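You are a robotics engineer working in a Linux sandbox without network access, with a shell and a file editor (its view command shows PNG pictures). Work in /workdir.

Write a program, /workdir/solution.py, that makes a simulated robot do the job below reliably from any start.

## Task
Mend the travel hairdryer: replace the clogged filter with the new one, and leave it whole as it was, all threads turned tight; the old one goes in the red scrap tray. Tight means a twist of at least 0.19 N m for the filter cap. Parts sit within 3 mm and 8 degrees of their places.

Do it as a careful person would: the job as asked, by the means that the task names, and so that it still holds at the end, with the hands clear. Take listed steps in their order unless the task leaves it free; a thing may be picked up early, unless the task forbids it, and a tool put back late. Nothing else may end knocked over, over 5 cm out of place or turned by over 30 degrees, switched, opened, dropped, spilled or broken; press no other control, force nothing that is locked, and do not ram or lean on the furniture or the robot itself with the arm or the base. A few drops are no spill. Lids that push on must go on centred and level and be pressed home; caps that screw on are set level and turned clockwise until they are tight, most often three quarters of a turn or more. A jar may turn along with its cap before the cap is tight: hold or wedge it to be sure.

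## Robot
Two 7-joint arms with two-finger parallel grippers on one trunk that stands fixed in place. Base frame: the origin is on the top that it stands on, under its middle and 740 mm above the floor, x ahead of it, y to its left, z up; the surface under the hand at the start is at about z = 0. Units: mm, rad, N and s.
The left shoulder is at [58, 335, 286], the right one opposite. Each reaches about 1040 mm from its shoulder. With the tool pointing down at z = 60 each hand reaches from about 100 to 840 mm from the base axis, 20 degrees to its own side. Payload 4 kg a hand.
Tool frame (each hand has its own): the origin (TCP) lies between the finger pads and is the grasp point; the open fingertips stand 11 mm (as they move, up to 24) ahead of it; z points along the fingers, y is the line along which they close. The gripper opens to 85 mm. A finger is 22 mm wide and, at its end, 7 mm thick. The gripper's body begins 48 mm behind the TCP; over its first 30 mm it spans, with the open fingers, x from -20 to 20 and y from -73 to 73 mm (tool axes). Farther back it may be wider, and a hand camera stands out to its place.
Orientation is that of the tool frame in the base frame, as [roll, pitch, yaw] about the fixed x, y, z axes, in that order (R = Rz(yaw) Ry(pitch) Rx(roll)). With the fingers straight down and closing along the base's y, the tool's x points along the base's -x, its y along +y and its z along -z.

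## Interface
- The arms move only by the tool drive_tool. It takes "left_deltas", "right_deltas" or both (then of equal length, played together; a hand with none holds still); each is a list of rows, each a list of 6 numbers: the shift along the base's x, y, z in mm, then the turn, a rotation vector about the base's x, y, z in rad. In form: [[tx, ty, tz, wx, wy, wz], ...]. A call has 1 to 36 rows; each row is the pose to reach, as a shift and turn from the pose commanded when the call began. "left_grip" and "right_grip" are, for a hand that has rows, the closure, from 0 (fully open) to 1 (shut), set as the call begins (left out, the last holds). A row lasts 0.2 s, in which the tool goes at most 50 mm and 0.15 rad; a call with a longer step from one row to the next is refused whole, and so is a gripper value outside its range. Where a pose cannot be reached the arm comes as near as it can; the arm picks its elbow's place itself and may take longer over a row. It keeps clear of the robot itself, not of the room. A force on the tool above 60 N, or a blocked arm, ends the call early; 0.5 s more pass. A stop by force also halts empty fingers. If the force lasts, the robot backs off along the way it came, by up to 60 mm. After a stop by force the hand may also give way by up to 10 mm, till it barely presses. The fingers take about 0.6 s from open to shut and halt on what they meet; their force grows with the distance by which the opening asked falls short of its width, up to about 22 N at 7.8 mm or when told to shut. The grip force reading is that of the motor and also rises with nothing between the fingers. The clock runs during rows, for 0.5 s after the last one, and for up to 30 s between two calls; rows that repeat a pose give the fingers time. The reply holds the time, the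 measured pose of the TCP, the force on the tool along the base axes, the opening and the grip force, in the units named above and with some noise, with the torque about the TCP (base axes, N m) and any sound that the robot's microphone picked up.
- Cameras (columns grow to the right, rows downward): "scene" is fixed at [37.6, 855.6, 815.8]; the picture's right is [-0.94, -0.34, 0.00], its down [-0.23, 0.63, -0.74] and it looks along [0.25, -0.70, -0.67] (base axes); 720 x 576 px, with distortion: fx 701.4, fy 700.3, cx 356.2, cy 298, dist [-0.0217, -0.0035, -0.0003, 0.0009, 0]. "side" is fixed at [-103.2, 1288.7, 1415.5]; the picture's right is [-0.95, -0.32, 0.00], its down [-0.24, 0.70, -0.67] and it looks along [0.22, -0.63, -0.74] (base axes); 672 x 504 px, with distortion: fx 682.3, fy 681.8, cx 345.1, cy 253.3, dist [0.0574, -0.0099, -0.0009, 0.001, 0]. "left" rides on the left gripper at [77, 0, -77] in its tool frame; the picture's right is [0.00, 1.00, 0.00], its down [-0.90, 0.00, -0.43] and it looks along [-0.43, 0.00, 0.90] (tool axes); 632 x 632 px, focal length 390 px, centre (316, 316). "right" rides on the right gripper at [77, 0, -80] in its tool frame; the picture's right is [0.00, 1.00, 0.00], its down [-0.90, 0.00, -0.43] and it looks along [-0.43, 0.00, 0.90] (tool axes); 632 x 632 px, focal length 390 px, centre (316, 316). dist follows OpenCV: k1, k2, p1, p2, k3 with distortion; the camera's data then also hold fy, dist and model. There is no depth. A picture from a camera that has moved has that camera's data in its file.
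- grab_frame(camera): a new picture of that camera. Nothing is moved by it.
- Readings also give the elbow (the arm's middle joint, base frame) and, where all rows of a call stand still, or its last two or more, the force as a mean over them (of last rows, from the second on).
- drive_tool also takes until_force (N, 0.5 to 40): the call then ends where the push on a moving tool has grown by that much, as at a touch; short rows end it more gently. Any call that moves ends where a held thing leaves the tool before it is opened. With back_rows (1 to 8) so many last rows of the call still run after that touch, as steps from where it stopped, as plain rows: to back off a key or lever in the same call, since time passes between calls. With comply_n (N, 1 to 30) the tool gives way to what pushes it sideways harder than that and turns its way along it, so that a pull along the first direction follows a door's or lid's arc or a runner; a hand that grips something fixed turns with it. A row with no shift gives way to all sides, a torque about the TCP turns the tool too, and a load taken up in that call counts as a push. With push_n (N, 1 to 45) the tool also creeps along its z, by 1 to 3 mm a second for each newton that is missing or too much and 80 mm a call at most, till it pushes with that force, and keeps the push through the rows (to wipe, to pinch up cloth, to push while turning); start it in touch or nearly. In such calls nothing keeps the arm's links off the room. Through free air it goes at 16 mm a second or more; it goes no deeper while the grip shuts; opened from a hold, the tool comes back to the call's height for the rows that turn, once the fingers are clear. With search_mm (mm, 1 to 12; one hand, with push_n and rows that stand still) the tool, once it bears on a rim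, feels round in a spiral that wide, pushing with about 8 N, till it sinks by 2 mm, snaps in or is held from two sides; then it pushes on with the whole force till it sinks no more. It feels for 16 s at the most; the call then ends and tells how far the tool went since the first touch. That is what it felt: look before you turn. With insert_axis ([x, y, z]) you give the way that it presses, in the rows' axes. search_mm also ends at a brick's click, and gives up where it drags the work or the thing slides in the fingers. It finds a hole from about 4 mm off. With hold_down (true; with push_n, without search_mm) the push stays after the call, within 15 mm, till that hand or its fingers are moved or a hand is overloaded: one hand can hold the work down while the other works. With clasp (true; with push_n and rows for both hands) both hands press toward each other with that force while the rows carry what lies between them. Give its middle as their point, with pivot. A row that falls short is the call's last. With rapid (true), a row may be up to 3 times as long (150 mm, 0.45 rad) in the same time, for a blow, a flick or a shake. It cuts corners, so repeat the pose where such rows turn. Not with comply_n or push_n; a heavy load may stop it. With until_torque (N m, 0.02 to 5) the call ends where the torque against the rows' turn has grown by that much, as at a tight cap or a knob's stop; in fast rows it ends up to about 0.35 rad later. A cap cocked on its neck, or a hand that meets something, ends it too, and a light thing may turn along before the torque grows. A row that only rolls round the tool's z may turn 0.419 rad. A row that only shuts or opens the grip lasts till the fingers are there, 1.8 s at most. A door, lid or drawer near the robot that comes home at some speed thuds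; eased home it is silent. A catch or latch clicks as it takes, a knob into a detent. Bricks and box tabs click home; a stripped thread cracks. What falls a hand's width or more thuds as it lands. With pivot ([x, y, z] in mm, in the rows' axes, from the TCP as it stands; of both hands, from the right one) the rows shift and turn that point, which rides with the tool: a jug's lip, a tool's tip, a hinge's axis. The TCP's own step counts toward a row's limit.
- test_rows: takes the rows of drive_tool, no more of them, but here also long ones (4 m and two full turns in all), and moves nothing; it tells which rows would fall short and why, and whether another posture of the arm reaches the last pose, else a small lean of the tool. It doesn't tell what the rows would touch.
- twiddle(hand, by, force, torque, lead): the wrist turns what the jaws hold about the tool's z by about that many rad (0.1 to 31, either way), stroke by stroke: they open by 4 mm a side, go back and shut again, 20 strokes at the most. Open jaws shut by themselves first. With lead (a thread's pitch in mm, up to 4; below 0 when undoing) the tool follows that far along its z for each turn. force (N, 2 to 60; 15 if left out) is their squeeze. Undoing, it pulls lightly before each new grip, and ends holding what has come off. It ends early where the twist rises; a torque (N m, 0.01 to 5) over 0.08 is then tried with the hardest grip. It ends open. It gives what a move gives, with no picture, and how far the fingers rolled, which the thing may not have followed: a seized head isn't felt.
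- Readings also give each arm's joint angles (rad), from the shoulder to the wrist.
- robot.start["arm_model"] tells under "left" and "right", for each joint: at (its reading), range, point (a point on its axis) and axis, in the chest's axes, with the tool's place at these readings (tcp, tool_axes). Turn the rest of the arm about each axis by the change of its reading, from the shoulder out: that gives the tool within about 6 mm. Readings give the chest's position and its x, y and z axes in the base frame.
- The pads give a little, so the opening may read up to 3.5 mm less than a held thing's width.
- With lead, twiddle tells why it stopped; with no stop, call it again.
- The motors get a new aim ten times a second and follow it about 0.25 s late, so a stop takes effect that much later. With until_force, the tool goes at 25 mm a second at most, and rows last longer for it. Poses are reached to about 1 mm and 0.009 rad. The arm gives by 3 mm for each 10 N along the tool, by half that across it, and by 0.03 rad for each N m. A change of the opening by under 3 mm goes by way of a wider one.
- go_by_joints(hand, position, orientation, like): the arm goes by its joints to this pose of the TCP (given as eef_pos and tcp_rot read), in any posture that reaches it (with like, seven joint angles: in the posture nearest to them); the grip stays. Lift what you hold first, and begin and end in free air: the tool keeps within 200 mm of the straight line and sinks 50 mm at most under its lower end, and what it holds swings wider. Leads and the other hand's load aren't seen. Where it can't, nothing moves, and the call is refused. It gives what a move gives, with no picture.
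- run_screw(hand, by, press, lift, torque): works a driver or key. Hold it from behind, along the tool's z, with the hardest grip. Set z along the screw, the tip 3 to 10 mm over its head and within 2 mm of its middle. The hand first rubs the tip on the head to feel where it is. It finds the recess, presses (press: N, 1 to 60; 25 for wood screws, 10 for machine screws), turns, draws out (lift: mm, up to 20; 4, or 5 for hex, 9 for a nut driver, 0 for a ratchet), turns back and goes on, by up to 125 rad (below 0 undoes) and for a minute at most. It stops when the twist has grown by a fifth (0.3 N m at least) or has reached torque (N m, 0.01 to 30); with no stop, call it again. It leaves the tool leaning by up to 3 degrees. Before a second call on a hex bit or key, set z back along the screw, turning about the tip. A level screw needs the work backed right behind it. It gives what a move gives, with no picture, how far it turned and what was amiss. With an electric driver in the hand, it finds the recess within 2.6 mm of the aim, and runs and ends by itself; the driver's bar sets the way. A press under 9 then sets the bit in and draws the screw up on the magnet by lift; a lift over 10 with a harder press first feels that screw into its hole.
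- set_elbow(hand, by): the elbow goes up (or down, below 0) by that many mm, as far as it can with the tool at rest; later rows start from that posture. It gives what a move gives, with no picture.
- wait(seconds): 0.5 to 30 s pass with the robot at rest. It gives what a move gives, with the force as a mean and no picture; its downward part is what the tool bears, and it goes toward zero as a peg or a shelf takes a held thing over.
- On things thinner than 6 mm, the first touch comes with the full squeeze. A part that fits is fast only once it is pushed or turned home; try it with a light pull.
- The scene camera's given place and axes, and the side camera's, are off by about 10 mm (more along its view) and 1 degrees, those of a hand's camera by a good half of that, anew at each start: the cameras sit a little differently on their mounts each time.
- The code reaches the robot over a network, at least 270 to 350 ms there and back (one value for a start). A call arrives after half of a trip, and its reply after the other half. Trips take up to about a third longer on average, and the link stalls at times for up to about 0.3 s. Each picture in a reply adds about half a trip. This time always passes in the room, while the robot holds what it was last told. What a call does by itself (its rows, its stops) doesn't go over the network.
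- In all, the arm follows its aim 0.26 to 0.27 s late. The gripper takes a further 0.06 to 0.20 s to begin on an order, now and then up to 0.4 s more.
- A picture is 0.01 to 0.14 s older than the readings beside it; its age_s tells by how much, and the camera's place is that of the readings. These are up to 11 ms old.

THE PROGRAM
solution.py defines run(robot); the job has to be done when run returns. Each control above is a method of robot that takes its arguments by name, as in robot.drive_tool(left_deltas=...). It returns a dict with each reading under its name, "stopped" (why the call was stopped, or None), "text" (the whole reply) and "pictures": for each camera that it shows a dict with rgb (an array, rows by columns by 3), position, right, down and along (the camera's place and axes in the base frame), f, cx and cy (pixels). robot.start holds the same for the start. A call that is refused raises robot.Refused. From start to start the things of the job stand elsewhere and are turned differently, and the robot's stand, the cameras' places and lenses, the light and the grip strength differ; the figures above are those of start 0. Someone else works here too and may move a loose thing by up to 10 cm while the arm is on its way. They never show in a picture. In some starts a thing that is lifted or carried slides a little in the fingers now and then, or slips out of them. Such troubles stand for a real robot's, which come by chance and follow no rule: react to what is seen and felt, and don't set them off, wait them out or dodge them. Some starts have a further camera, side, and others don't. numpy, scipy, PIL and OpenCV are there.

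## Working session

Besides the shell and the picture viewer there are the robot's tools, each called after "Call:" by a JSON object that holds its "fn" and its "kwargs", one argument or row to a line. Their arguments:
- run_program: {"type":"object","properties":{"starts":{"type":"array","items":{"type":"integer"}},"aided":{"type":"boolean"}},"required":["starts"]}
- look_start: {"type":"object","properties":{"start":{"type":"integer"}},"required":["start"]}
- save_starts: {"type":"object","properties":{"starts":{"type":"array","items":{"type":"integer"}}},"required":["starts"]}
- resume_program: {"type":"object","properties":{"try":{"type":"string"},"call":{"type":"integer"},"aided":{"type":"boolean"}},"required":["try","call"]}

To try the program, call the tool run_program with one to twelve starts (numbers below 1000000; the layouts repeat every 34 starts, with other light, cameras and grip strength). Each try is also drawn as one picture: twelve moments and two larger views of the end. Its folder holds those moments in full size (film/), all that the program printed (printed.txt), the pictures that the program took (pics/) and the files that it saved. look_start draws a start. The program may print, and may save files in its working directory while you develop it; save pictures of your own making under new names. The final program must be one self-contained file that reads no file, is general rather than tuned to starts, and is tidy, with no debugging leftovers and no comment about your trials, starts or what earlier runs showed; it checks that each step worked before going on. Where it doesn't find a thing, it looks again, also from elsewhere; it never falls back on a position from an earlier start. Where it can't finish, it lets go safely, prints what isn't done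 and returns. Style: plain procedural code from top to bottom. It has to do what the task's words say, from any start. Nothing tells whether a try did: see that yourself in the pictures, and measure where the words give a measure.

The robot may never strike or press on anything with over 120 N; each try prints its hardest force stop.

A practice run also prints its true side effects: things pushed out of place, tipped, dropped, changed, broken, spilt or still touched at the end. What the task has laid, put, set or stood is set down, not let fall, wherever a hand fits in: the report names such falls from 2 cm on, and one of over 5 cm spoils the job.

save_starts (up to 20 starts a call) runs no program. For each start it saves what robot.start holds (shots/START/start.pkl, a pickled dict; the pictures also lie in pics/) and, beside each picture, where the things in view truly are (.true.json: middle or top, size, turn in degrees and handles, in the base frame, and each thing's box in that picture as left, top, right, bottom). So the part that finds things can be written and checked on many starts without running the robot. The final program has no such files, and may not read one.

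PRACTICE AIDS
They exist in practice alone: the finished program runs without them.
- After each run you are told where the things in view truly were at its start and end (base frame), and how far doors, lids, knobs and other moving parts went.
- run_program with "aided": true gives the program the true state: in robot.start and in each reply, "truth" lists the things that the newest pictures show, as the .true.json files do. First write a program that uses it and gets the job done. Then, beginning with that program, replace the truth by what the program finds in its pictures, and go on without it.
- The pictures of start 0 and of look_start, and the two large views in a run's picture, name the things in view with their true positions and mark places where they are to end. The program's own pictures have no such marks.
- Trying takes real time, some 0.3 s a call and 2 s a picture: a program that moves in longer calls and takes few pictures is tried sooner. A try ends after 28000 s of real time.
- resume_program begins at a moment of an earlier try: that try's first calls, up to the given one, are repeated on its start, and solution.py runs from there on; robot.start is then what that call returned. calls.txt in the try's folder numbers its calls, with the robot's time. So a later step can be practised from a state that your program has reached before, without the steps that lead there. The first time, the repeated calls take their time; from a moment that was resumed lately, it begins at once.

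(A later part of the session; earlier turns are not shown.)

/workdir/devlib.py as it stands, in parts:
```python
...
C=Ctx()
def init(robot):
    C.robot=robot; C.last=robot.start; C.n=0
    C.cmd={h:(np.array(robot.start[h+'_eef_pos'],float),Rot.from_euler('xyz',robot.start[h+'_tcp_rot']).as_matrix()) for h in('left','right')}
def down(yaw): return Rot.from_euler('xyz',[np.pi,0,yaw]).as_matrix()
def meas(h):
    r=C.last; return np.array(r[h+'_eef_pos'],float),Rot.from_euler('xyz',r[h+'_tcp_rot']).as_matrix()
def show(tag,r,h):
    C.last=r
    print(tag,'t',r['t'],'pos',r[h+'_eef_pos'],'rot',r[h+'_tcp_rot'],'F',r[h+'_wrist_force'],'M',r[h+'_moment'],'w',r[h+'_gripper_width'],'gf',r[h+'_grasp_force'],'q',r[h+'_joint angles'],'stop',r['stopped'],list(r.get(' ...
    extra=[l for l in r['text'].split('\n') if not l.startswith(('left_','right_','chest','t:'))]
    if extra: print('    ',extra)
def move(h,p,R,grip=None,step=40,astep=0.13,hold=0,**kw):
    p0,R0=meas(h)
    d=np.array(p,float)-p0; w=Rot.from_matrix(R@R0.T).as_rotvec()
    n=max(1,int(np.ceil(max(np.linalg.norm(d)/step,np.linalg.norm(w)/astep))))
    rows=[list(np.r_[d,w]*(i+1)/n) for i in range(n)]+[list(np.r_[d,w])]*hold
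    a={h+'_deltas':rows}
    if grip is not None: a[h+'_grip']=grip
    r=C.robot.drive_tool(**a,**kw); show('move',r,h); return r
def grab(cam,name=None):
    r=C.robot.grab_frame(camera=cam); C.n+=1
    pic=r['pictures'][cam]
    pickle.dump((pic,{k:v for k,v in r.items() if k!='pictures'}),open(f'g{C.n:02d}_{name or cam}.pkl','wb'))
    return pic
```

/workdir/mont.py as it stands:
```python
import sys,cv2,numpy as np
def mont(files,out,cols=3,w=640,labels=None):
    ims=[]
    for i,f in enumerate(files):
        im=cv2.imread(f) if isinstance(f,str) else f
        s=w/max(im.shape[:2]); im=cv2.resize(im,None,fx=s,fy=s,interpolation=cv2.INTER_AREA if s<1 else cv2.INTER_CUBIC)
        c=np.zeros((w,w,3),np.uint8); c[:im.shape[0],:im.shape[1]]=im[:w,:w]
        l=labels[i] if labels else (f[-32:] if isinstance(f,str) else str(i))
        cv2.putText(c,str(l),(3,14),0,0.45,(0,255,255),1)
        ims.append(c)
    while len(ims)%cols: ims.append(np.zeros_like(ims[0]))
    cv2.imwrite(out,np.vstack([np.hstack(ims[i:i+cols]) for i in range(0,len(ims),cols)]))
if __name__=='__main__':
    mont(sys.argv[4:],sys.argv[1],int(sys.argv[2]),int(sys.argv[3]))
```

```bash
cd /workdir; cat runs/003_start0/printed.txt | head -50; ls runs/003_start0 runs/003_start0/pics; cat runs/003_start0/calls.txt | cut -c1-200; python3 mont.py my/m1.png 3 632 runs/003_start0/pics/*.png
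```

```text
['Refused', 'start']
move t 3.7 pos [63.1, 676.5, 381.0] rot [3.141, 0.0, 3.141] F [-0.3, -0.2, 0.3] M [0.01, 0.05, 0.01] w 85.2 gf 0.1 q [-0.857, 0.079, 0.785, 1.562, -0.056, 1.525, -1.499] stop None []
     ["left joints allow a turn about the tool's z of: [4.538, -1.571]"]
t: 3.7
left_eef_pos: [63.1, 676.5, 381.0]
left_tcp_rot: [3.141, 0.0, 3.141]
left_wrist_force: [-0.3, -0.2, 0.3]
left_moment: [0.01, 0.05, 0.01]
left_gripper_width: 85.2
left_grasp_force: 0.1
left_joint angles: [-0.857, 0.079, 0.785, 1.562, -0.056, 1.525, -1.499]
left_elbow: [79.6, 362.8, 707.5]
right_eef_pos: [375.3, 27.1, 349.8]
right_tcp_rot: [3.14, 0.0, 3.141]
right_wrist_force: [0.1, 0.0, -1.4]
right_moment: [-0.02, -0.02, 0.01]
right_gripper_width: 85.1
right_grasp_force: 0.0
right_joint angles: [0.845, 0.394, -0.002, 1.223, 0.0, 1.522, 2.297]
right_elbow: [174.7, -214.1, 675.2]
left joints allow a turn about the tool's z of: [4.538, -1.571]
chest position: [-0.1, -0.1, 285.8]
chest axes: [[1.0, 0.0, 0.0], [0.0, 1.0, 0.0], [0.0, 0.0, 1.0]]
dict_keys(['stopped', 'text', 't', 'left_eef_pos', 'left_tcp_rot', 'left_wrist_force', 'left_moment', 'left_gripper_width', 'left_grasp_force', 'left_joint angles', 'left_elbow', 'right_eef_pos', 'right_tcp_rot', 'right_wrist_force', 'right_moment', 'right_gripper_width', 'right_grasp_force', 'right_joint angles', 'right_elbow', "left joints allow a turn about the tool's z of", 'chest position', 'chest axes', 'truth', 'pictures'])
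move t 7.2 pos [299.4, 149.9, 379.8] rot [-3.138, 0.002, 1.569] F [0.2, 0.0, 0.1] M [0.07, 0.01, 0.0] w 85.1 gf 0.1 q [1.223, 0.571, 0.276, 0.852, -0.152, 1.738, 0.553] stop None []
     ["right joints allow a turn about the tool's z of: [4.014, -2.793]"]
move t 11.5 pos [206.1, 297.6, 331.1] rot [-3.14, -0.002, 0.052] F [-0.8, -0.2, -0.1] M [0.0, 0.03, 0.0] w 85.1 gf 0.0 q [1.346, 1.051, 0.281, 0.03, -0.274, 2.061, -1.283] stop None []
     ['right hand out of reach, approached as far as the arm can: row 13 (row 13: joint 4, 6 at its end (1 is at the shoulder); short by 7.0 mm and 0.052 rad)', "right joints allow a turn about the tool's z of: [1.745, -4.363]"]
move t 13.9 pos [202.6, 302.6, 230.4] rot [-3.136, -0.002, -0.002] F [-0.1, 0.1, -0.4] M [0.02, 0.02, -0.01] w 85.1 gf 0.1 q [1.435, 0.913, 0.286, 0.681, -0.227, 1.564, -1.257] stop None []
     ["right joints allow a turn about the tool's z of: [1.92, -2.618]"]
move t 15.6 pos [203.1, 303.3, 197.8] rot [3.134, 0.004, 0.0] F [-0.2, -0.1, -0.3] M [0.0, 0.02, -0.01] w 85.1 gf 0.0 q [1.435, 0.937, 0.281, 0.733, -0.227, 1.501, -1.25] stop None []
     ["right joints allow a turn about the tool's z of: [1.92, -2.443]"]
move t 17.9 pos [203.0, 303.3, 155.3] rot [-3.138, -0.002, 0.0] F [-0.4, 0.1, 0.3] M [0.03, 0.0, 0.0] w 85.1 gf 0.1 q [1.447, 0.948, 0.274, 0.85, -0.227, 1.363, -1.237] stop None []
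     ["right joints allow a turn about the tool's z of: [2.094, -2.269]"]
tw t 48.9 pos [203.8, 301.9, 157.6] rot [-3.12, 0.0, 0.892] F [0.3, -0.4, -0.3] M [-0.01, -0.03, -0.05] w 70.8 gf 0.1 q [1.347, 0.934, 0.03, 0.857, -0.044, 1.34, -0.429] stop None []
     ['fingers rolled: -3.002', 'strokes: 4']
t: 48.9
left_eef_pos: [63.1, 676.6, 380.9]
left_tcp_rot: [3.141, 0.0, 3.141]
left_wrist_force: [-0.6, -0.4, -0.1]
left_mean force: [-0.05, 0.21, 0.09]
left_moment: [0.02, 0.02, 0.01]
left_gripper_width: 85.2
left_grasp_force: 0.0
left_joint angles: [-0.857, 0.079, 0.785, 1.56, -0.056, 1.525, -1.499]
left_elbow: [79.6, 362.8, 707.5]
right_eef_pos: [203.8, 301.9, 157.6]
right_tcp_rot: [-3.12, 0.0, 0.892]
right_wrist_force: [0.3, -0.4, -0.3]
right_mean force: [-0.03, -0.14, 0.0]
runs/003_start0:
calls.txt
film
film.png
g01_right.pkl
g02_right.pkl
g03_right.pkl
g04_right.pkl
g05_right.pkl
g06_right.pkl
g07_scene.pkl
g08_right.pkl
g09_scene.pkl
pics
printed.txt
solution.py

runs/003_start0/pics:
000_left.json
000_left.png
000_right.json
000_right.png
000_scene.json
000_scene.png
000_side.json
000_side.png
005_right.json
005_right.png
008_right.json
008_right.png
010_right.json
010_right.png
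012_right.json
012_right.png
015_right.json
015_right.png
018_right.json
018_right.png
019_scene.json
019_scene.png
021_right.json
021_right.png
022_scene.json
022_scene.png
1 3.7 s drive_tool
2 7.2 s drive_tool
3 11.5 s drive_tool
4 11.8 s grab_frame
5 13.9 s drive_tool
6 14.2 s grab_frame
7 15.6 s drive_tool
8 15.9 s grab_frame
9 17.9 s drive_tool
10 18.3 s grab_frame
11 48.9 s twiddle
12 49.2 s grab_frame
13 86.3 s twiddle
14 86.7 s grab_frame
15 87.2 s grab_frame
16 89.2 s drive_tool
17 89.6 s grab_frame
18 90.1 s grab_frame
```

View /workdir/runs/003_start0/film.png

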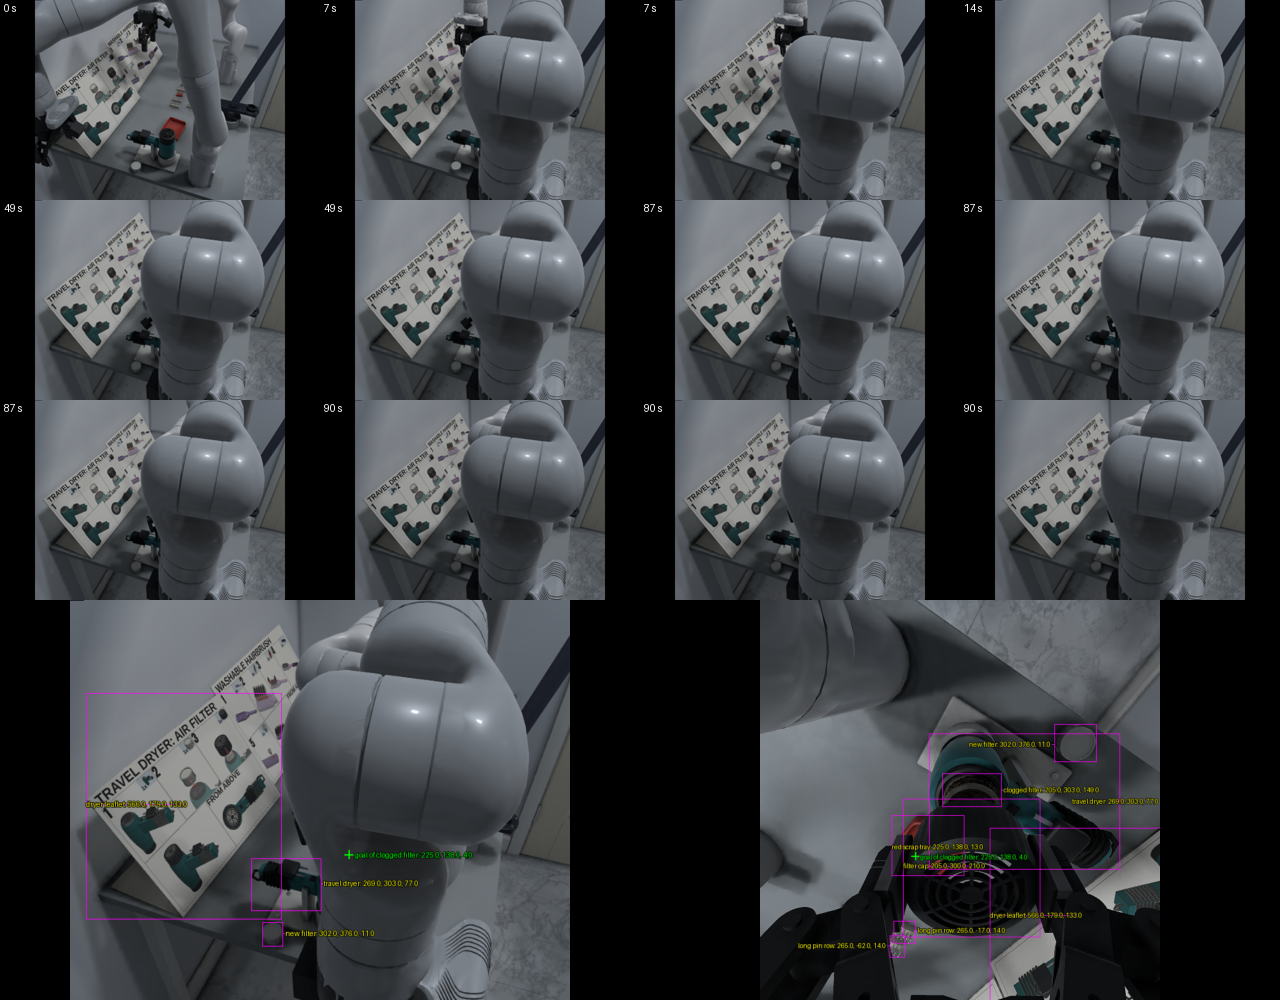

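View /workdir/my/m1.png

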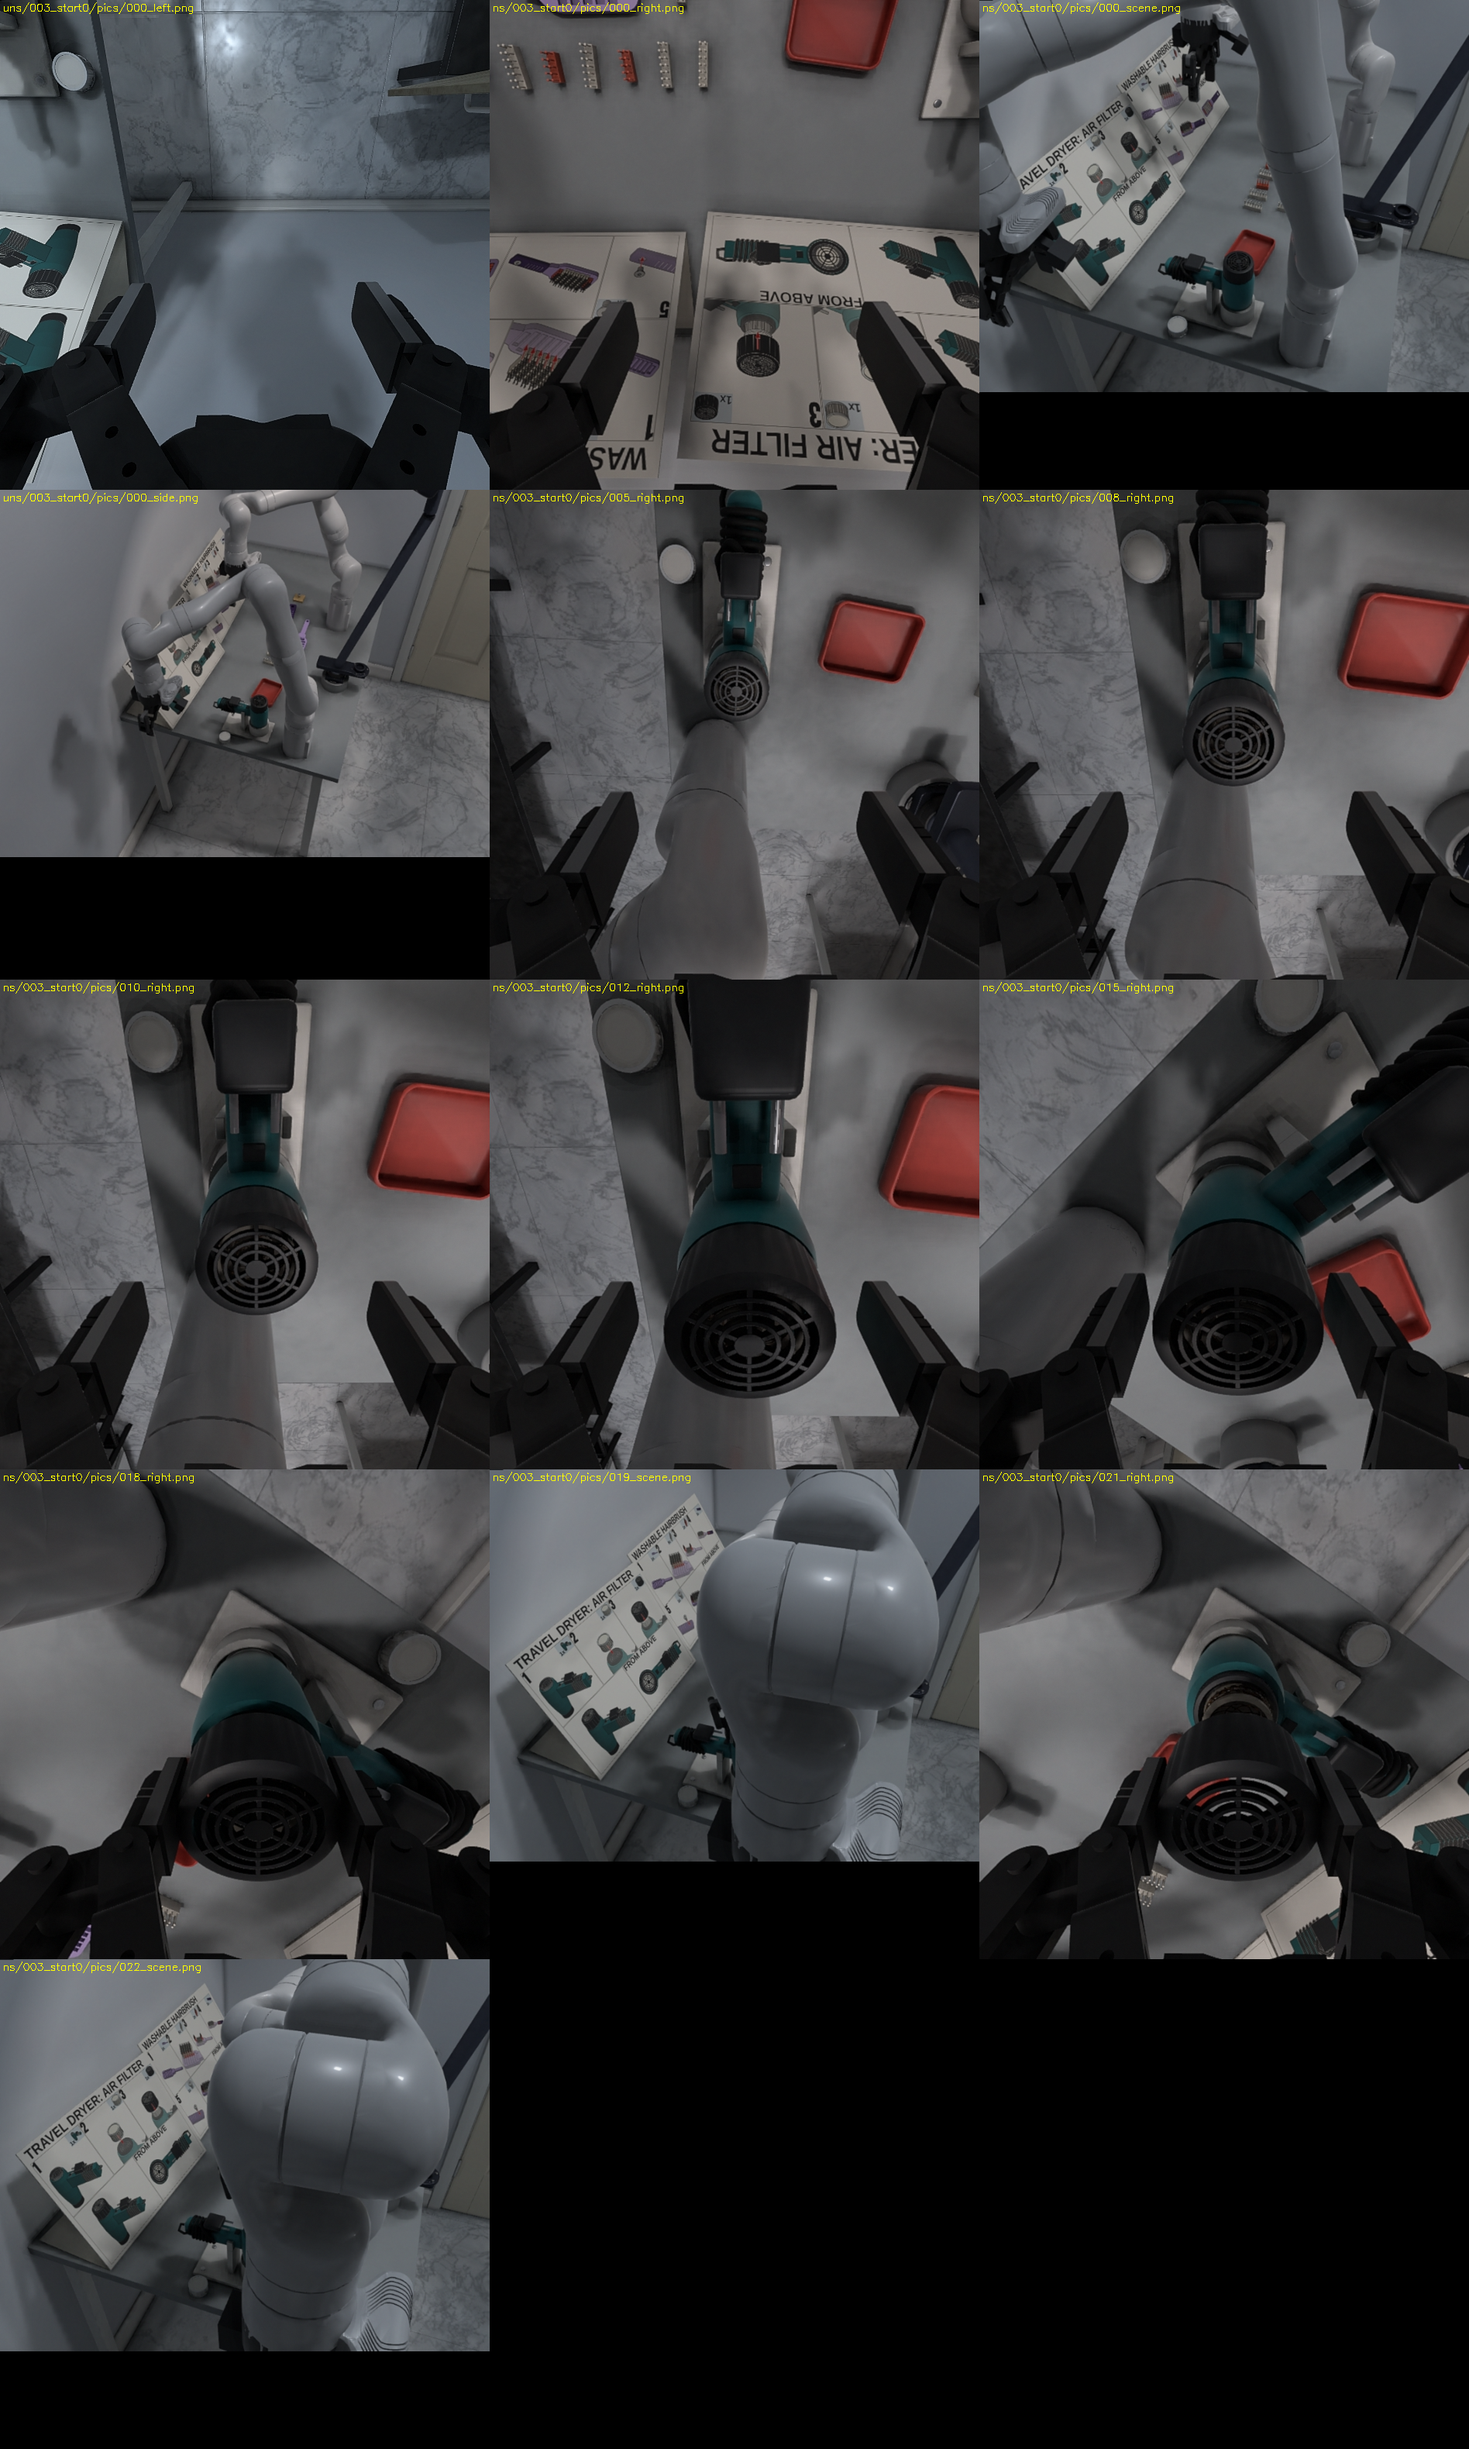

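```bash
cd /workdir; cat > solution.py <<'E'
import sys; sys.path.insert(0,'/workdir')
from devlib import *
def run(robot):
    init(robot)
    h='right'
    move(h,[250,200,230],down(1.2))
    move(h,[330,110,120],down(0.8))
    move(h,[330,110,45],down(0.8))
    move(h,[330,110,10],down(0.8),step=3,until_force=3)
    grab(h)
    p,R=meas(h)
    move(h,p,R,grip=0,hold=4)
    move(h,p+[0,0,70],R)
    grab(h)
    move(h,[280,200,240],down(0.5))
    move(h,[205,303,220],down(0.5))
    grab(h)
    move(h,[205,303,190],down(0.0))
    grab(h)
    move(h,[205,303,190],down(-1.2))
    grab(h)
    move(h,[205,303,165],down(-1.2),grip=0.3)
    grab(h)
    move(h,[205,303,166],down(0))
    move(h,[205,303,152],down(0),step=3,until_force=3)
    grab(h)
    p,R=meas(h)
    move(h,[205,303,168],R)
    move(h,[205,303,168],R,grip=1,hold=5)
    grab(h)
    move(h,[205,303,220],R,step=5)
    grab(h)
E
```

```text
(no output)
```

Call:
{"fn": "resume_program", "kwargs": {
  "try": "003_start0",
  "call": 18,
  "aided": true
}}

```text
start 0: the program ran to its end; ended at 128 s after 25 calls; force stops 0; side effects: filter worn is still touched; picture: runs/004_start0/film.png
truly, at the start (base frame, mm): new filter middle [302.0, 376.0, 11.0], turned -34.0 degrees; filter cap middle [203.0, 303.0, 151.0], turned 0.0 degrees; clogged filter middle [203.0, 303.0, 149.0], turned 0.0 degrees; scrap tray top [225.0, 138.0, 4.0], turned -98.0 degrees; long pin row middle [265.0, -17.0, 14.0], turned -94.0 degrees; dryer leaflet middle [566.0, 179.0, 133.0], turned -95.0 degrees; long pin row middle [265.0, -62.0, 14.0], turned -90.0 degrees; short pin row middle [265.0, -107.0, 14.0], turned -86.0 degrees; red scrap tray middle [225.0, 138.0, 13.0], turned -98.0 degrees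; travel dryer middle [268.0, 303.0, 77.0], turned 0.0 degrees; long pin row middle [182.0, -37.0, 14.0], turned -94.0 degrees; long pin row middle [265.0, -152.0, 14.0], turned -94.0 degrees; short pin row middle [265.0, -197.0, 14.0], turned -90.0 degrees; brush body middle [182.0, -197.0, 7.0], turned -90.0 degrees; hairbrush leaflet middle [581.0, -267.0, 133.0], turned -90.0 degrees; long pin row middle [265.0, -242.0, 14.0], turned -86.0 degrees
truly, at the end (base frame, mm): new filter middle [302.0, 376.0, 11.0], turned -34.0 degrees; filter cap middle [330.0, 111.0, 16.0], turned 167.0 degrees; clogged filter middle [204.0, 303.0, 199.0], turned 2.0 degrees; scrap tray top [225.0, 138.0, 4.0], turned -98.0 degrees; travel dryer middle [269.0, 304.0, 77.0], turned 1.0 degrees; red scrap tray middle [225.0, 138.0, 13.0], turned -98.0 degrees; long pin row middle [265.0, -17.0, 14.0], turned -94.0 degrees; dryer leaflet middle [566.0, 179.0, 133.0], turned -95.0 degrees; long pin row middle [265.0, -62.0, 14.0], turned -90.0 degrees
 M [0.02, 0.04, 0.0] w 85.2 gf 0.1 q [1.189, 0.693, 0.033, 1.072, -0.021, 1.381, -0.66] stop None []
     ["right joints allow a turn about the tool's z of: [2.793, -4.189]"]
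move t 106.9 pos [203.5, 300.5, 219.5] rot [-3.14, -0.003, 0.499] F [0.0, -0.8, -0.3] M [0.03, 0.01, 0.0] w 85.2 gf 0.0 q [1.358, 0.906, 0.035, 0.716, -0.026, 1.517, -0.836] stop None []
     ["right joints allow a turn about the tool's z of: [2.443, -2.094]"]
move t 109.1 pos [205.2, 302.4, 190.6] rot [-3.138, 0.003, 0.002] F [0.0, 0.0, -0.4] M [0.0, -0.01, 0.0] w 85.2 gf 0.0 q [1.382, 0.923, 0.122, 0.771, -0.101, 1.447, -1.295] stop None []
     ["right joints allow a turn about the tool's z of: [1.92, -2.443]"]
move t 112.5 pos [204.7, 303.8, 190.6] rot [3.14, 0.0, -1.199] F [-0.6, -0.4, -0.2] M [-0.01, 0.02, 0.01] w 85.2 gf 0.1 q [1.457, 0.939, 0.344, 0.761, -0.278, 1.477, -2.421] stop None []
     ["right joints allow a turn about the tool's z of: [0.698, -3.665]"]
move t 114.5 pos [204.2, 303.0, 163.7] rot [3.14, -0.002, -1.196] F [-0.1, 0.8, -0.6] M [0.0, 0.01, 0.0] w 58.9 gf 0.0 q [1.464, 0.951, 0.339, 0.824, -0.279, 1.403, -2.409] stop None []
     ["right joints allow a turn about the tool's z of: [0.698, -3.491]"]
move t 117.9 pos [205.6, 302.4, 166.8] rot [3.14, 0.0, -0.005] F [0.2, 0.5, 0.2] M [-0.03, 0.03, -0.01] w 58.9 gf 0.1 q [1.379, 0.941, 0.101, 0.813, -0.082, 1.391, -1.309] stop None []
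     ["right joints allow a turn about the tool's z of: [1.92, -2.443]"]
move t 119.7 pos [205.4, 302.9, 152.0] rot [3.141, 0.0, 0.0] F [-0.3, 0.4, 0.3] M [0.05, 0.02, 0.01] w 58.9 gf 0.1 q [1.379, 0.949, 0.099, 0.841, -0.082, 1.353, -1.304] stop None []
     ["right joints allow a turn about the tool's z of: [1.92, -2.269]"]
move t 121.3 pos [205.6, 303.2, 167.3] rot [3.141, 0.0, 0.0] F [0.4, -0.3, -0.1] M [-0.02, -0.01, 0.0] w 58.9 gf 0.1 q [1.379, 0.941, 0.099, 0.81, -0.082, 1.395, -1.304] stop None []
     ["right joints allow a turn about the tool's z of: [1.92, -2.443]"]
move t 123.7 pos [204.6, 303.0, 169.1] rot [3.141, 0.0, 0.0] F [0.3, -0.3, -0.1] M [0.0, 0.01, 0.02] w 38.3 gf 21.5 q [1.379, 0.939, 0.099, 0.81, -0.082, 1.395, -1.306] stop None []
     ["right joints allow a turn about the tool's z of: [1.92, -2.443]"]
move t 127.3 pos [204.8, 303.2, 219.7] rot [3.141, -0.002, 0.0] F [0.7, -0.5, -0.8] M [-0.01, 0.01, -0.01] w 38.3 gf 22.1 q [1.375, 0.92, 0.101, 0.688, -0.08, 1.536, -1.311] stop None []
     ["right joints allow a turn about the tool's z of: [1.92, -2.618]"]
```

```bash
cd /workdir; head -20 runs/004_start0/printed.txt | grep -v allow; ls runs/004_start0/pics; cat > gm.py <<'E'
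import sys,glob,cv2,numpy as np
from mont import mont
def gam(f,g=0.6):
    im=cv2.imread(f); return (255*(im/255.)**g).astype(np.uint8)
if __name__=='__main__':
    fs=sys.argv[4:]
    mont([gam(f) for f in fs],sys.argv[1],int(sys.argv[2]),int(sys.argv[3]),labels=[f.replace('runs/','').replace('pics/','') for f in fs])
E
python3 gm.py my/m1.png 3 632 $(ls runs/004_start0/pics/*right.png | tail -9)
```

```text
move t 92.8 pos [249.6, 199.2, 231.9] rot [-3.142, 0.0, 1.204] F [0.1, 0.6, 0.7] M [0.0, -0.01, -0.01] w 56.5 gf 21.3 q [1.157, 0.665, -0.133, 1.157, 0.086, 1.325, -0.079] stop None []
move t 94.6 pos [329.9, 110.4, 118.9] rot [-3.14, -0.003, 0.799] F [0.5, 0.5, -0.5] M [0.0, 0.01, 0.03] w 56.5 gf 21.9 q [0.997, 0.674, -0.035, 1.532, 0.026, 0.932, -0.241] stop None []
move t 95.9 pos [328.5, 109.2, 44.2] rot [3.14, 0.003, 0.801] F [0.3, -0.9, 0.1] M [0.01, -0.01, -0.02] w 56.5 gf 21.8 q [1.0, 0.792, -0.033, 1.588, 0.035, 0.764, -0.248] stop None []
move t 98.8 pos [331.2, 111.7, 23.4] rot [3.14, 0.003, 0.801] F [-0.4, 0.2, -0.5] M [-0.01, -0.03, 0.03] w 56.5 gf 21.3 q [0.998, 0.834, -0.031, 1.583, 0.037, 0.728, -0.246] stop stopped in row 10 (right hand): the force on the tool changed by as much as was asked; the commanded pose now lies on the row's line, as far along as the tool got []
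move t 101.5 pos [331.4, 110.9, 23.5] rot [3.14, 0.003, 0.801] F [-1.3, -1.0, 0.6] M [-0.02, 0.02, -0.02] w 85.2 gf 0.1 q [0.997, 0.834, -0.031, 1.587, 0.037, 0.726, -0.246] stop None []
move t 102.8 pos [330.5, 112.5, 94.2] rot [-3.141, -0.002, 0.799] F [-0.2, 0.9, 0.0] M [0.02, 0.02, 0.01] w 85.2 gf 0.0 q [0.997, 0.716, -0.04, 1.546, 0.035, 0.88, -0.248] stop None []
move t 105.1 pos [282.7, 201.4, 238.6] rot [3.138, 0.003, 0.497] F [-0.2, 0.0, -1.1] M [0.02, 0.04, 0.0] w 85.2 gf 0.1 q [1.189, 0.693, 0.033, 1.072, -0.021, 1.381, -0.66] stop None []
move t 106.9 pos [203.5, 300.5, 219.5] rot [-3.14, -0.003, 0.499] F [0.0, -0.8, -0.3] M [0.03, 0.01, 0.0] w 85.2 gf 0.0 q [1.358, 0.906, 0.035, 0.716, -0.026, 1.517, -0.836] stop None []
move t 109.1 pos [205.2, 302.4, 190.6] rot [-3.138, 0.003, 0.002] F [0.0, 0.0, -0.4] M [0.0, -0.01, 0.0] w 85.2 gf 0.0 q [1.382, 0.923, 0.122, 0.771, -0.101, 1.447, -1.295] stop None []
move t 112.5 pos [204.7, 303.8, 190.6] rot [3.14, 0.0, -1.199] F [-0.6, -0.4, -0.2] M [-0.01, 0.02, 0.01] w 85.2 gf 0.1 q [1.457, 0.939, 0.344, 0.761, -0.278, 1.477, -2.421] stop None []
023_scene.json
023_scene.png
029_right.json
029_right.png
033_right.json
033_right.png
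036_right.json
036_right.png
039_right.json
039_right.png
041_right.json
041_right.png
044_right.json
044_right.png
047_right.json
047_right.png
051_right.json
051_right.png
053_right.json
053_right.png
```

View /workdir/my/m1.png

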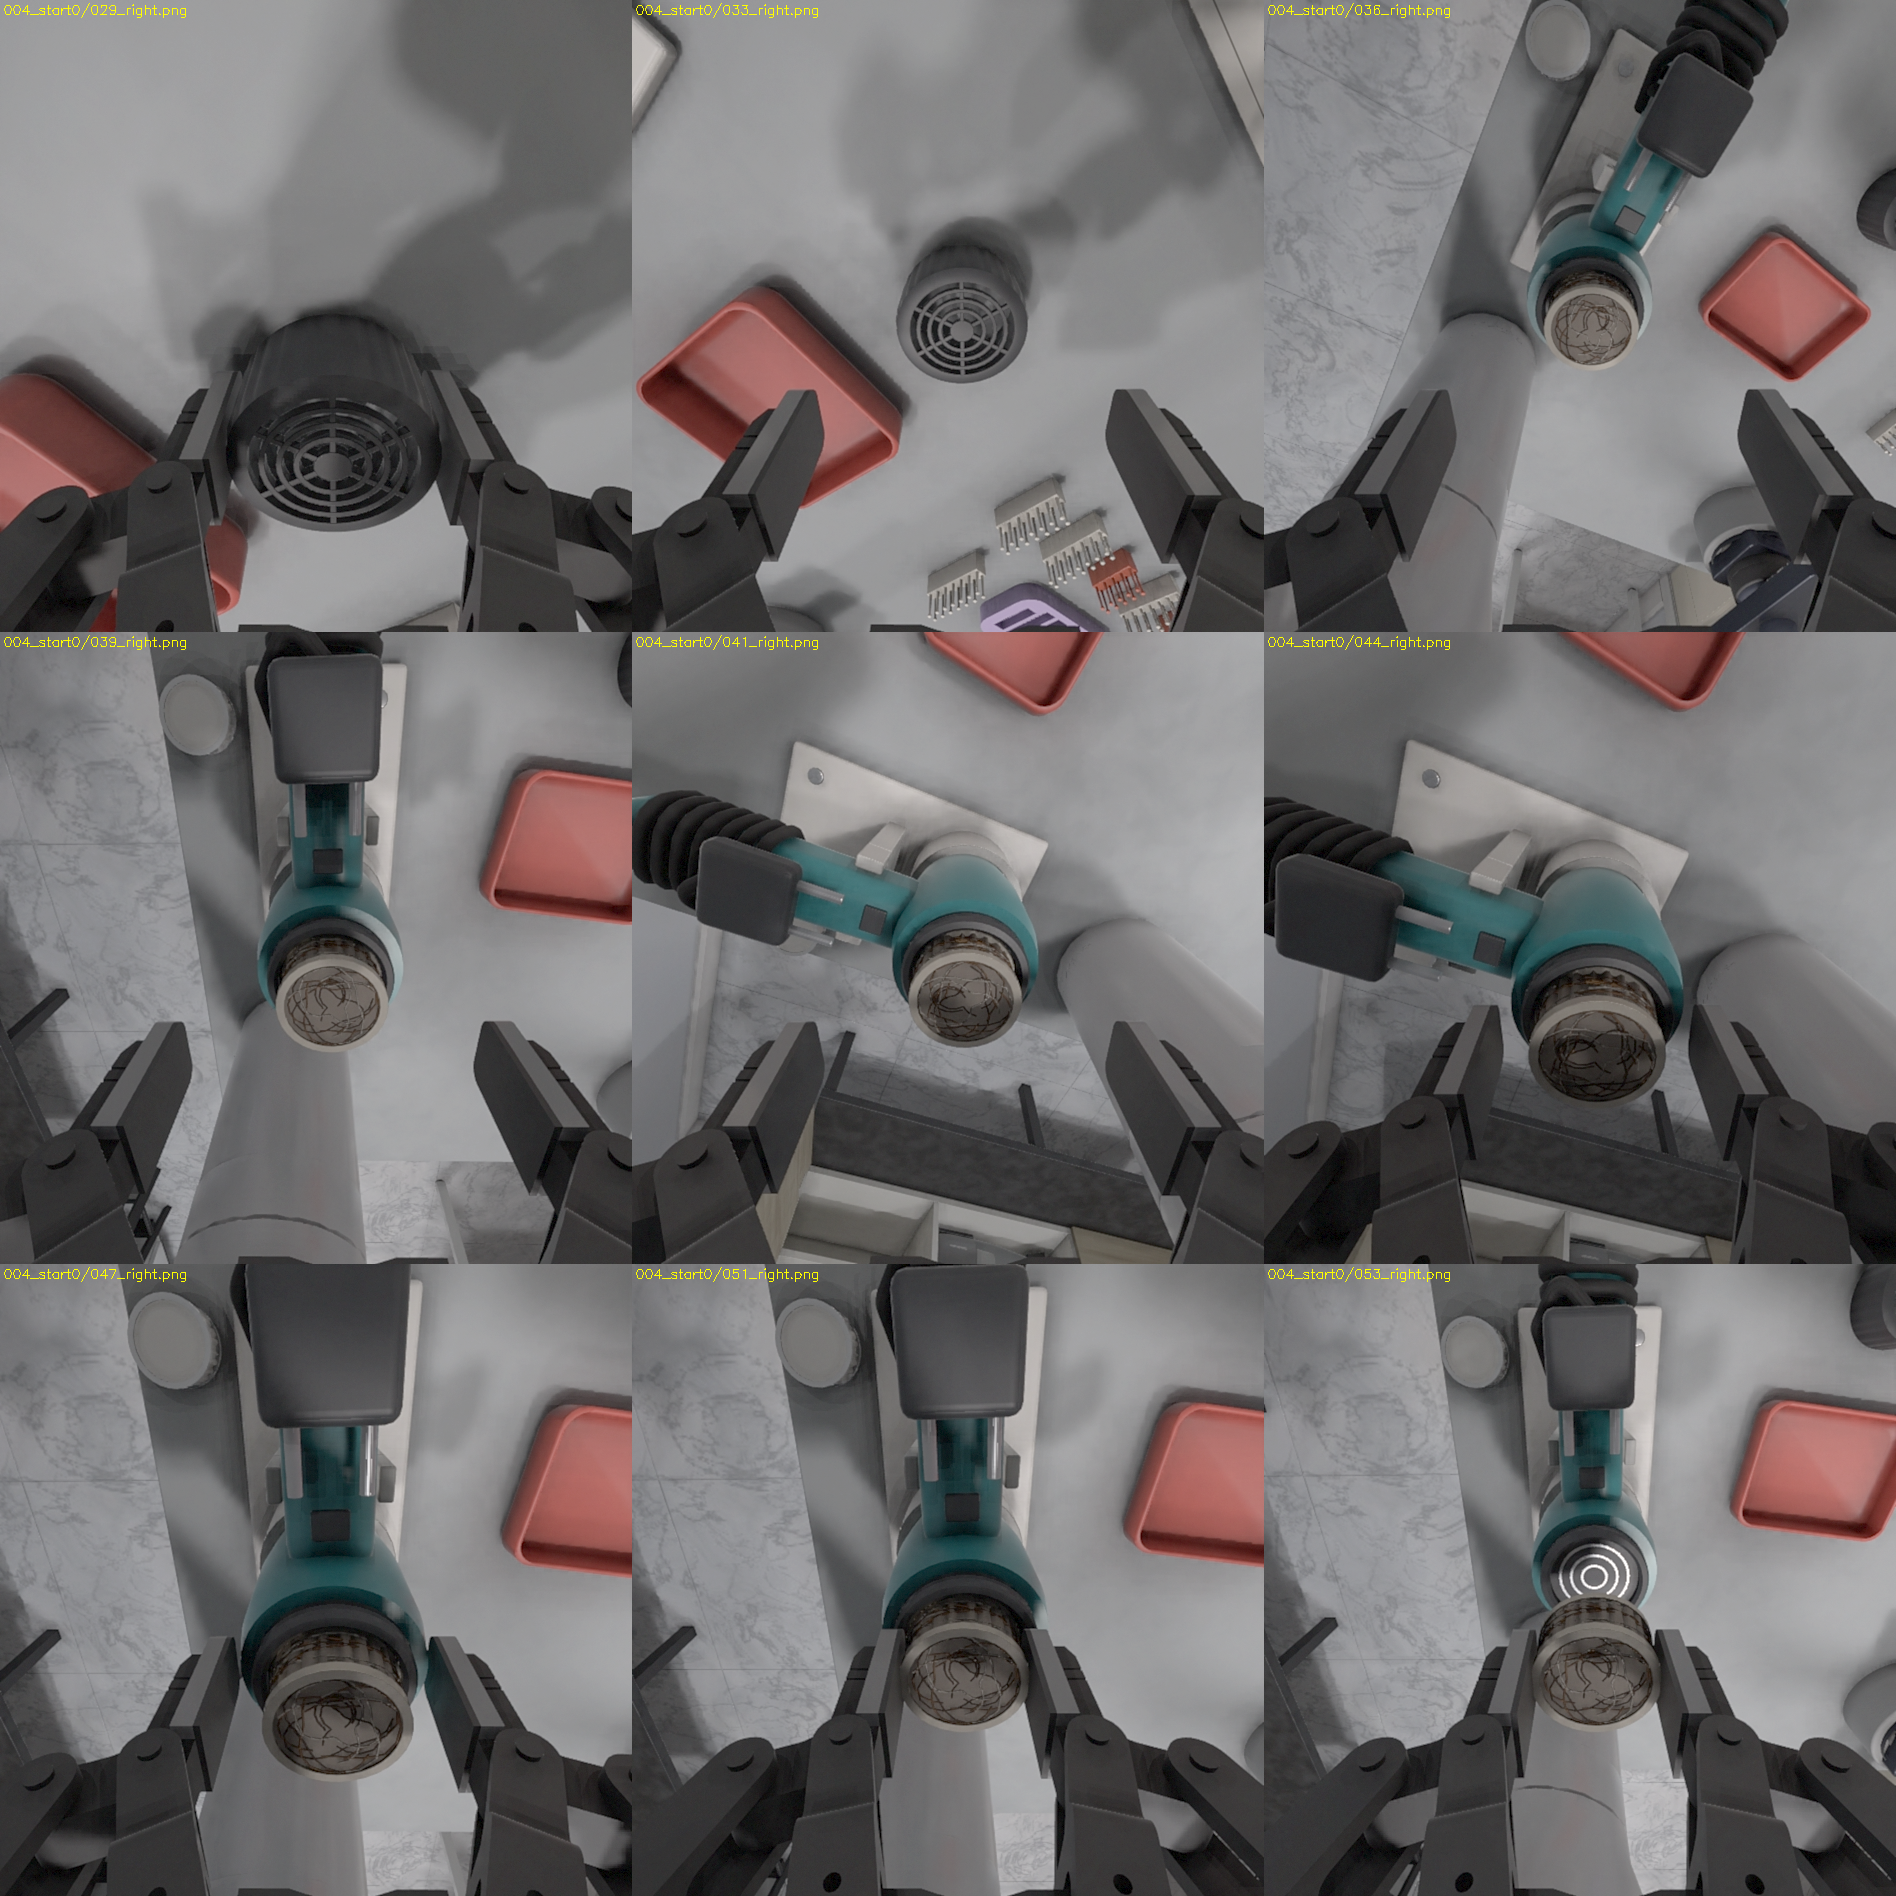

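```bash
cd /workdir; cat >> devlib.py <<'E'
def truth(name):
    for t in C.last.get('truth',[]):
        if t['name']==name: return t
def tr(*names):
    r=C.robot.grab_frame(camera='right'); C.last=r
    for t in r.get('truth',[]):
        if t['name'] in names: print('   truth',t['name'],t.get('centre'),t.get('yaw'),t.get('tilt'),t.get('foot_top_z'))
E
sed -i "s/if not l.startswith(('left_','right_','chest','t:'))\]/if not l.startswith(('left_','right_','chest','t:')) and 'allow a turn' not in l and not l.startswith('truth')]/" devlib.py
cat > solution.py <<'E'
import sys; sys.path.insert(0,'/workdir')
from devlib import *
def run(robot):
    init(robot)
    h='right'
    R=down(0)
    for dx in (0,1.5,3):
        print('offset',dx)
        for i in range(4): move(h,[205.3+dx,303.3,182],R)
        move(h,[205.3+dx,303.3,164],R,step=1.0,until_force=4)
        tr('clogged filter','travel dryer')
        r=robot.wait(seconds=1); show('wait',r,h); print(r['right_mean force'])
        move(h,[205.3+dx,303.3,182],R,step=3)
    for i in range(3): move(h,[205.3,303.3,182],R)
    move(h,[205.3,303.3,164],R,step=1.0,until_force=4)
    p,_=meas(h)
    move(h,p,R,grip=0.35,hold=3)
    move(h,[205,303,200],R)
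    tr('clogged filter','travel dryer')
    move(h,[280,200,240],down(0.5),grip=0)
    move(h,[330,111,80],down(0.8))
    move(h,[330,111,23.5],down(0.8))
    move(h,[330,111,23.5],down(0.8))
    move(h,[330,111,23.5],down(0.8),grip=1,hold=4)
    move(h,[330,111,200],down(0.8))
    move(h,[205,303,205],down(1.3))
    move(h,[205,303,190],down(1.3))
    move(h,[205,303,190],down(1.3))
    tr('clogged filter','travel dryer','filter cap')
    move(h,[205,303,155],down(1.3),step=1.0,until_force=4)
    tr('clogged filter','travel dryer','filter cap')
E
```

```text
(no output)
```

Call:
{"fn": "resume_program", "kwargs": {
  "try": "004_start0",
  "call": 43,
  "aided": true
}}

```text
start 0: the program crashed; ended at 172 s after 31 calls; force stops 0; side effects: none; picture: runs/005_start0/film.png
truly, at the start (base frame, mm): new filter middle [302.0, 376.0, 11.0], turned -34.0 degrees; filter cap middle [203.0, 303.0, 151.0], turned 0.0 degrees; clogged filter middle [203.0, 303.0, 149.0], turned 0.0 degrees; scrap tray top [225.0, 138.0, 4.0], turned -98.0 degrees; long pin row middle [265.0, -17.0, 14.0], turned -94.0 degrees; dryer leaflet middle [566.0, 179.0, 133.0], turned -95.0 degrees; long pin row middle [265.0, -62.0, 14.0], turned -90.0 degrees; short pin row middle [265.0, -107.0, 14.0], turned -86.0 degrees; red scrap tray middle [225.0, 138.0, 13.0], turned -98.0 degrees; travel dryer middle [268.0, 303.0, 77.0], turned 0.0 degrees; long pin row middle [182.0, -37.0, 14.0], turned -94.0 degrees; long pin row middle [265.0, -152.0, 14.0], turned -94.0 degrees; short pin row middle [265.0, -197.0, 14.0], turned -90.0 degrees; brush body middle [182.0, -197.0, 7.0], turned -90.0 degrees; hairbrush leaflet middle [581.0, -267.0, 133.0], turned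 -90.0 degrees; long pin row middle [265.0, -242.0, 14.0], turned -86.0 degrees
truly, at the end (base frame, mm): new filter middle [302.0, 376.0, 11.0], turned -34.0 degrees; filter cap middle [330.0, 111.0, 16.0], turned 167.0 degrees; clogged filter middle [205.0, 304.0, 149.0], turned 1.0 degrees; scrap tray top [225.0, 138.0, 4.0], turned -98.0 degrees; travel dryer middle [269.0, 303.0, 77.0], turned 0.0 degrees; red scrap tray middle [225.0, 138.0, 13.0], turned -98.0 degrees; dryer leaflet middle [566.0, 179.0, 133.0], turned -95.0 degrees
1.408, -1.302] stop None []
[0.24, -0.31, 0.56]
move t 161.6 pos [208.1, 303.3, 182.1] rot [3.136, 0.003, 0.002] F [1.0, 1.0, -0.3] M [-0.01, 0.01, -0.03] w 38.3 gf 22.1 q [1.368, 0.942, 0.094, 0.761, -0.079, 1.449, -1.302] stop None []
move t 162.7 pos [204.5, 303.3, 181.8] rot [3.138, -0.005, -0.007] F [0.5, 0.8, 0.6] M [-0.01, 0.0, 0.02] w 38.3 gf 21.7 q [1.381, 0.935, 0.099, 0.777, -0.075, 1.435, -1.318] stop None []
move t 163.7 pos [206.2, 303.0, 182.5] rot [-3.14, 0.007, 0.0] F [0.0, 0.4, -0.1] M [0.03, -0.01, 0.03] w 38.3 gf 21.7 q [1.368, 0.932, 0.091, 0.78, -0.082, 1.431, -1.302] stop None []
move t 164.8 pos [204.5, 303.6, 181.8] rot [-3.136, -0.002, 0.002] F [0.2, 0.0, -0.8] M [-0.03, 0.05, 0.01] w 38.3 gf 21.6 q [1.377, 0.929, 0.094, 0.791, -0.077, 1.421, -1.307] stop None []
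move t 169.1 pos [204.7, 304.2, 169.3] rot [3.138, -0.003, 0.001] F [-0.5, -0.7, 0.2] M [-0.02, 0.03, -0.01] w 38.3 gf 21.9 q [1.379, 0.946, 0.096, 0.796, -0.073, 1.405, -1.309] stop stopped in row 18 (right hand): the force on the tool changed by as much as was asked; the commanded pose now lies on the row's line, as far along as the tool got []
     ["stopped in row 18 (right hand): the force on the tool changed by as much as was asked; the commanded pose now lies on the row's line, as far along as the tool got"]
move t 170.8 pos [205.0, 303.0, 169.0] rot [-3.14, 0.007, 0.002] F [0.6, -0.2, 0.5] M [0.05, 0.01, 0.0] w 54.8 gf 0.1 q [1.372, 0.939, 0.091, 0.81, -0.082, 1.395, -1.302] stop None []
move t 171.8 pos [205.3, 302.2, 199.3] rot [3.138, -0.003, 0.002] F [0.0, 0.0, -0.4] M [-0.04, 0.0, -0.02] w 54.8 gf 0.1 q [1.377, 0.925, 0.096, 0.742, -0.073, 1.48, -1.311] stop None []
   truth clogged filter [205.0, 304.0, 149.0] 1.0 0 [138.0, 160.0]
   truth travel dryer [269.0, 303.0, 77.0] 0.0 0 [9.0, 144.0]
Traceback (most recent call last):
  File "solution.py", line 20, in run
    move(h,[280,200,240],down(0.5),grip=0)
    ~~~~^^^^^^^^^^^^^^^^^^^^^^^^^^^^^^^^^^
  File "/workdir/devlib.py", line 17, in move
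    p0,R0=meas(h)
          ~~~~^^^
  File "/workdir/devlib.py", line 10, in meas
    r=C.last; return np.array(r[h+'_eef_pos'],float),Rot.from_euler('xyz',r[h+'_tcp_rot']).as_matrix()
                              ~^^^^^^^^^^^^^^
KeyError: 'right_eef_pos'
```

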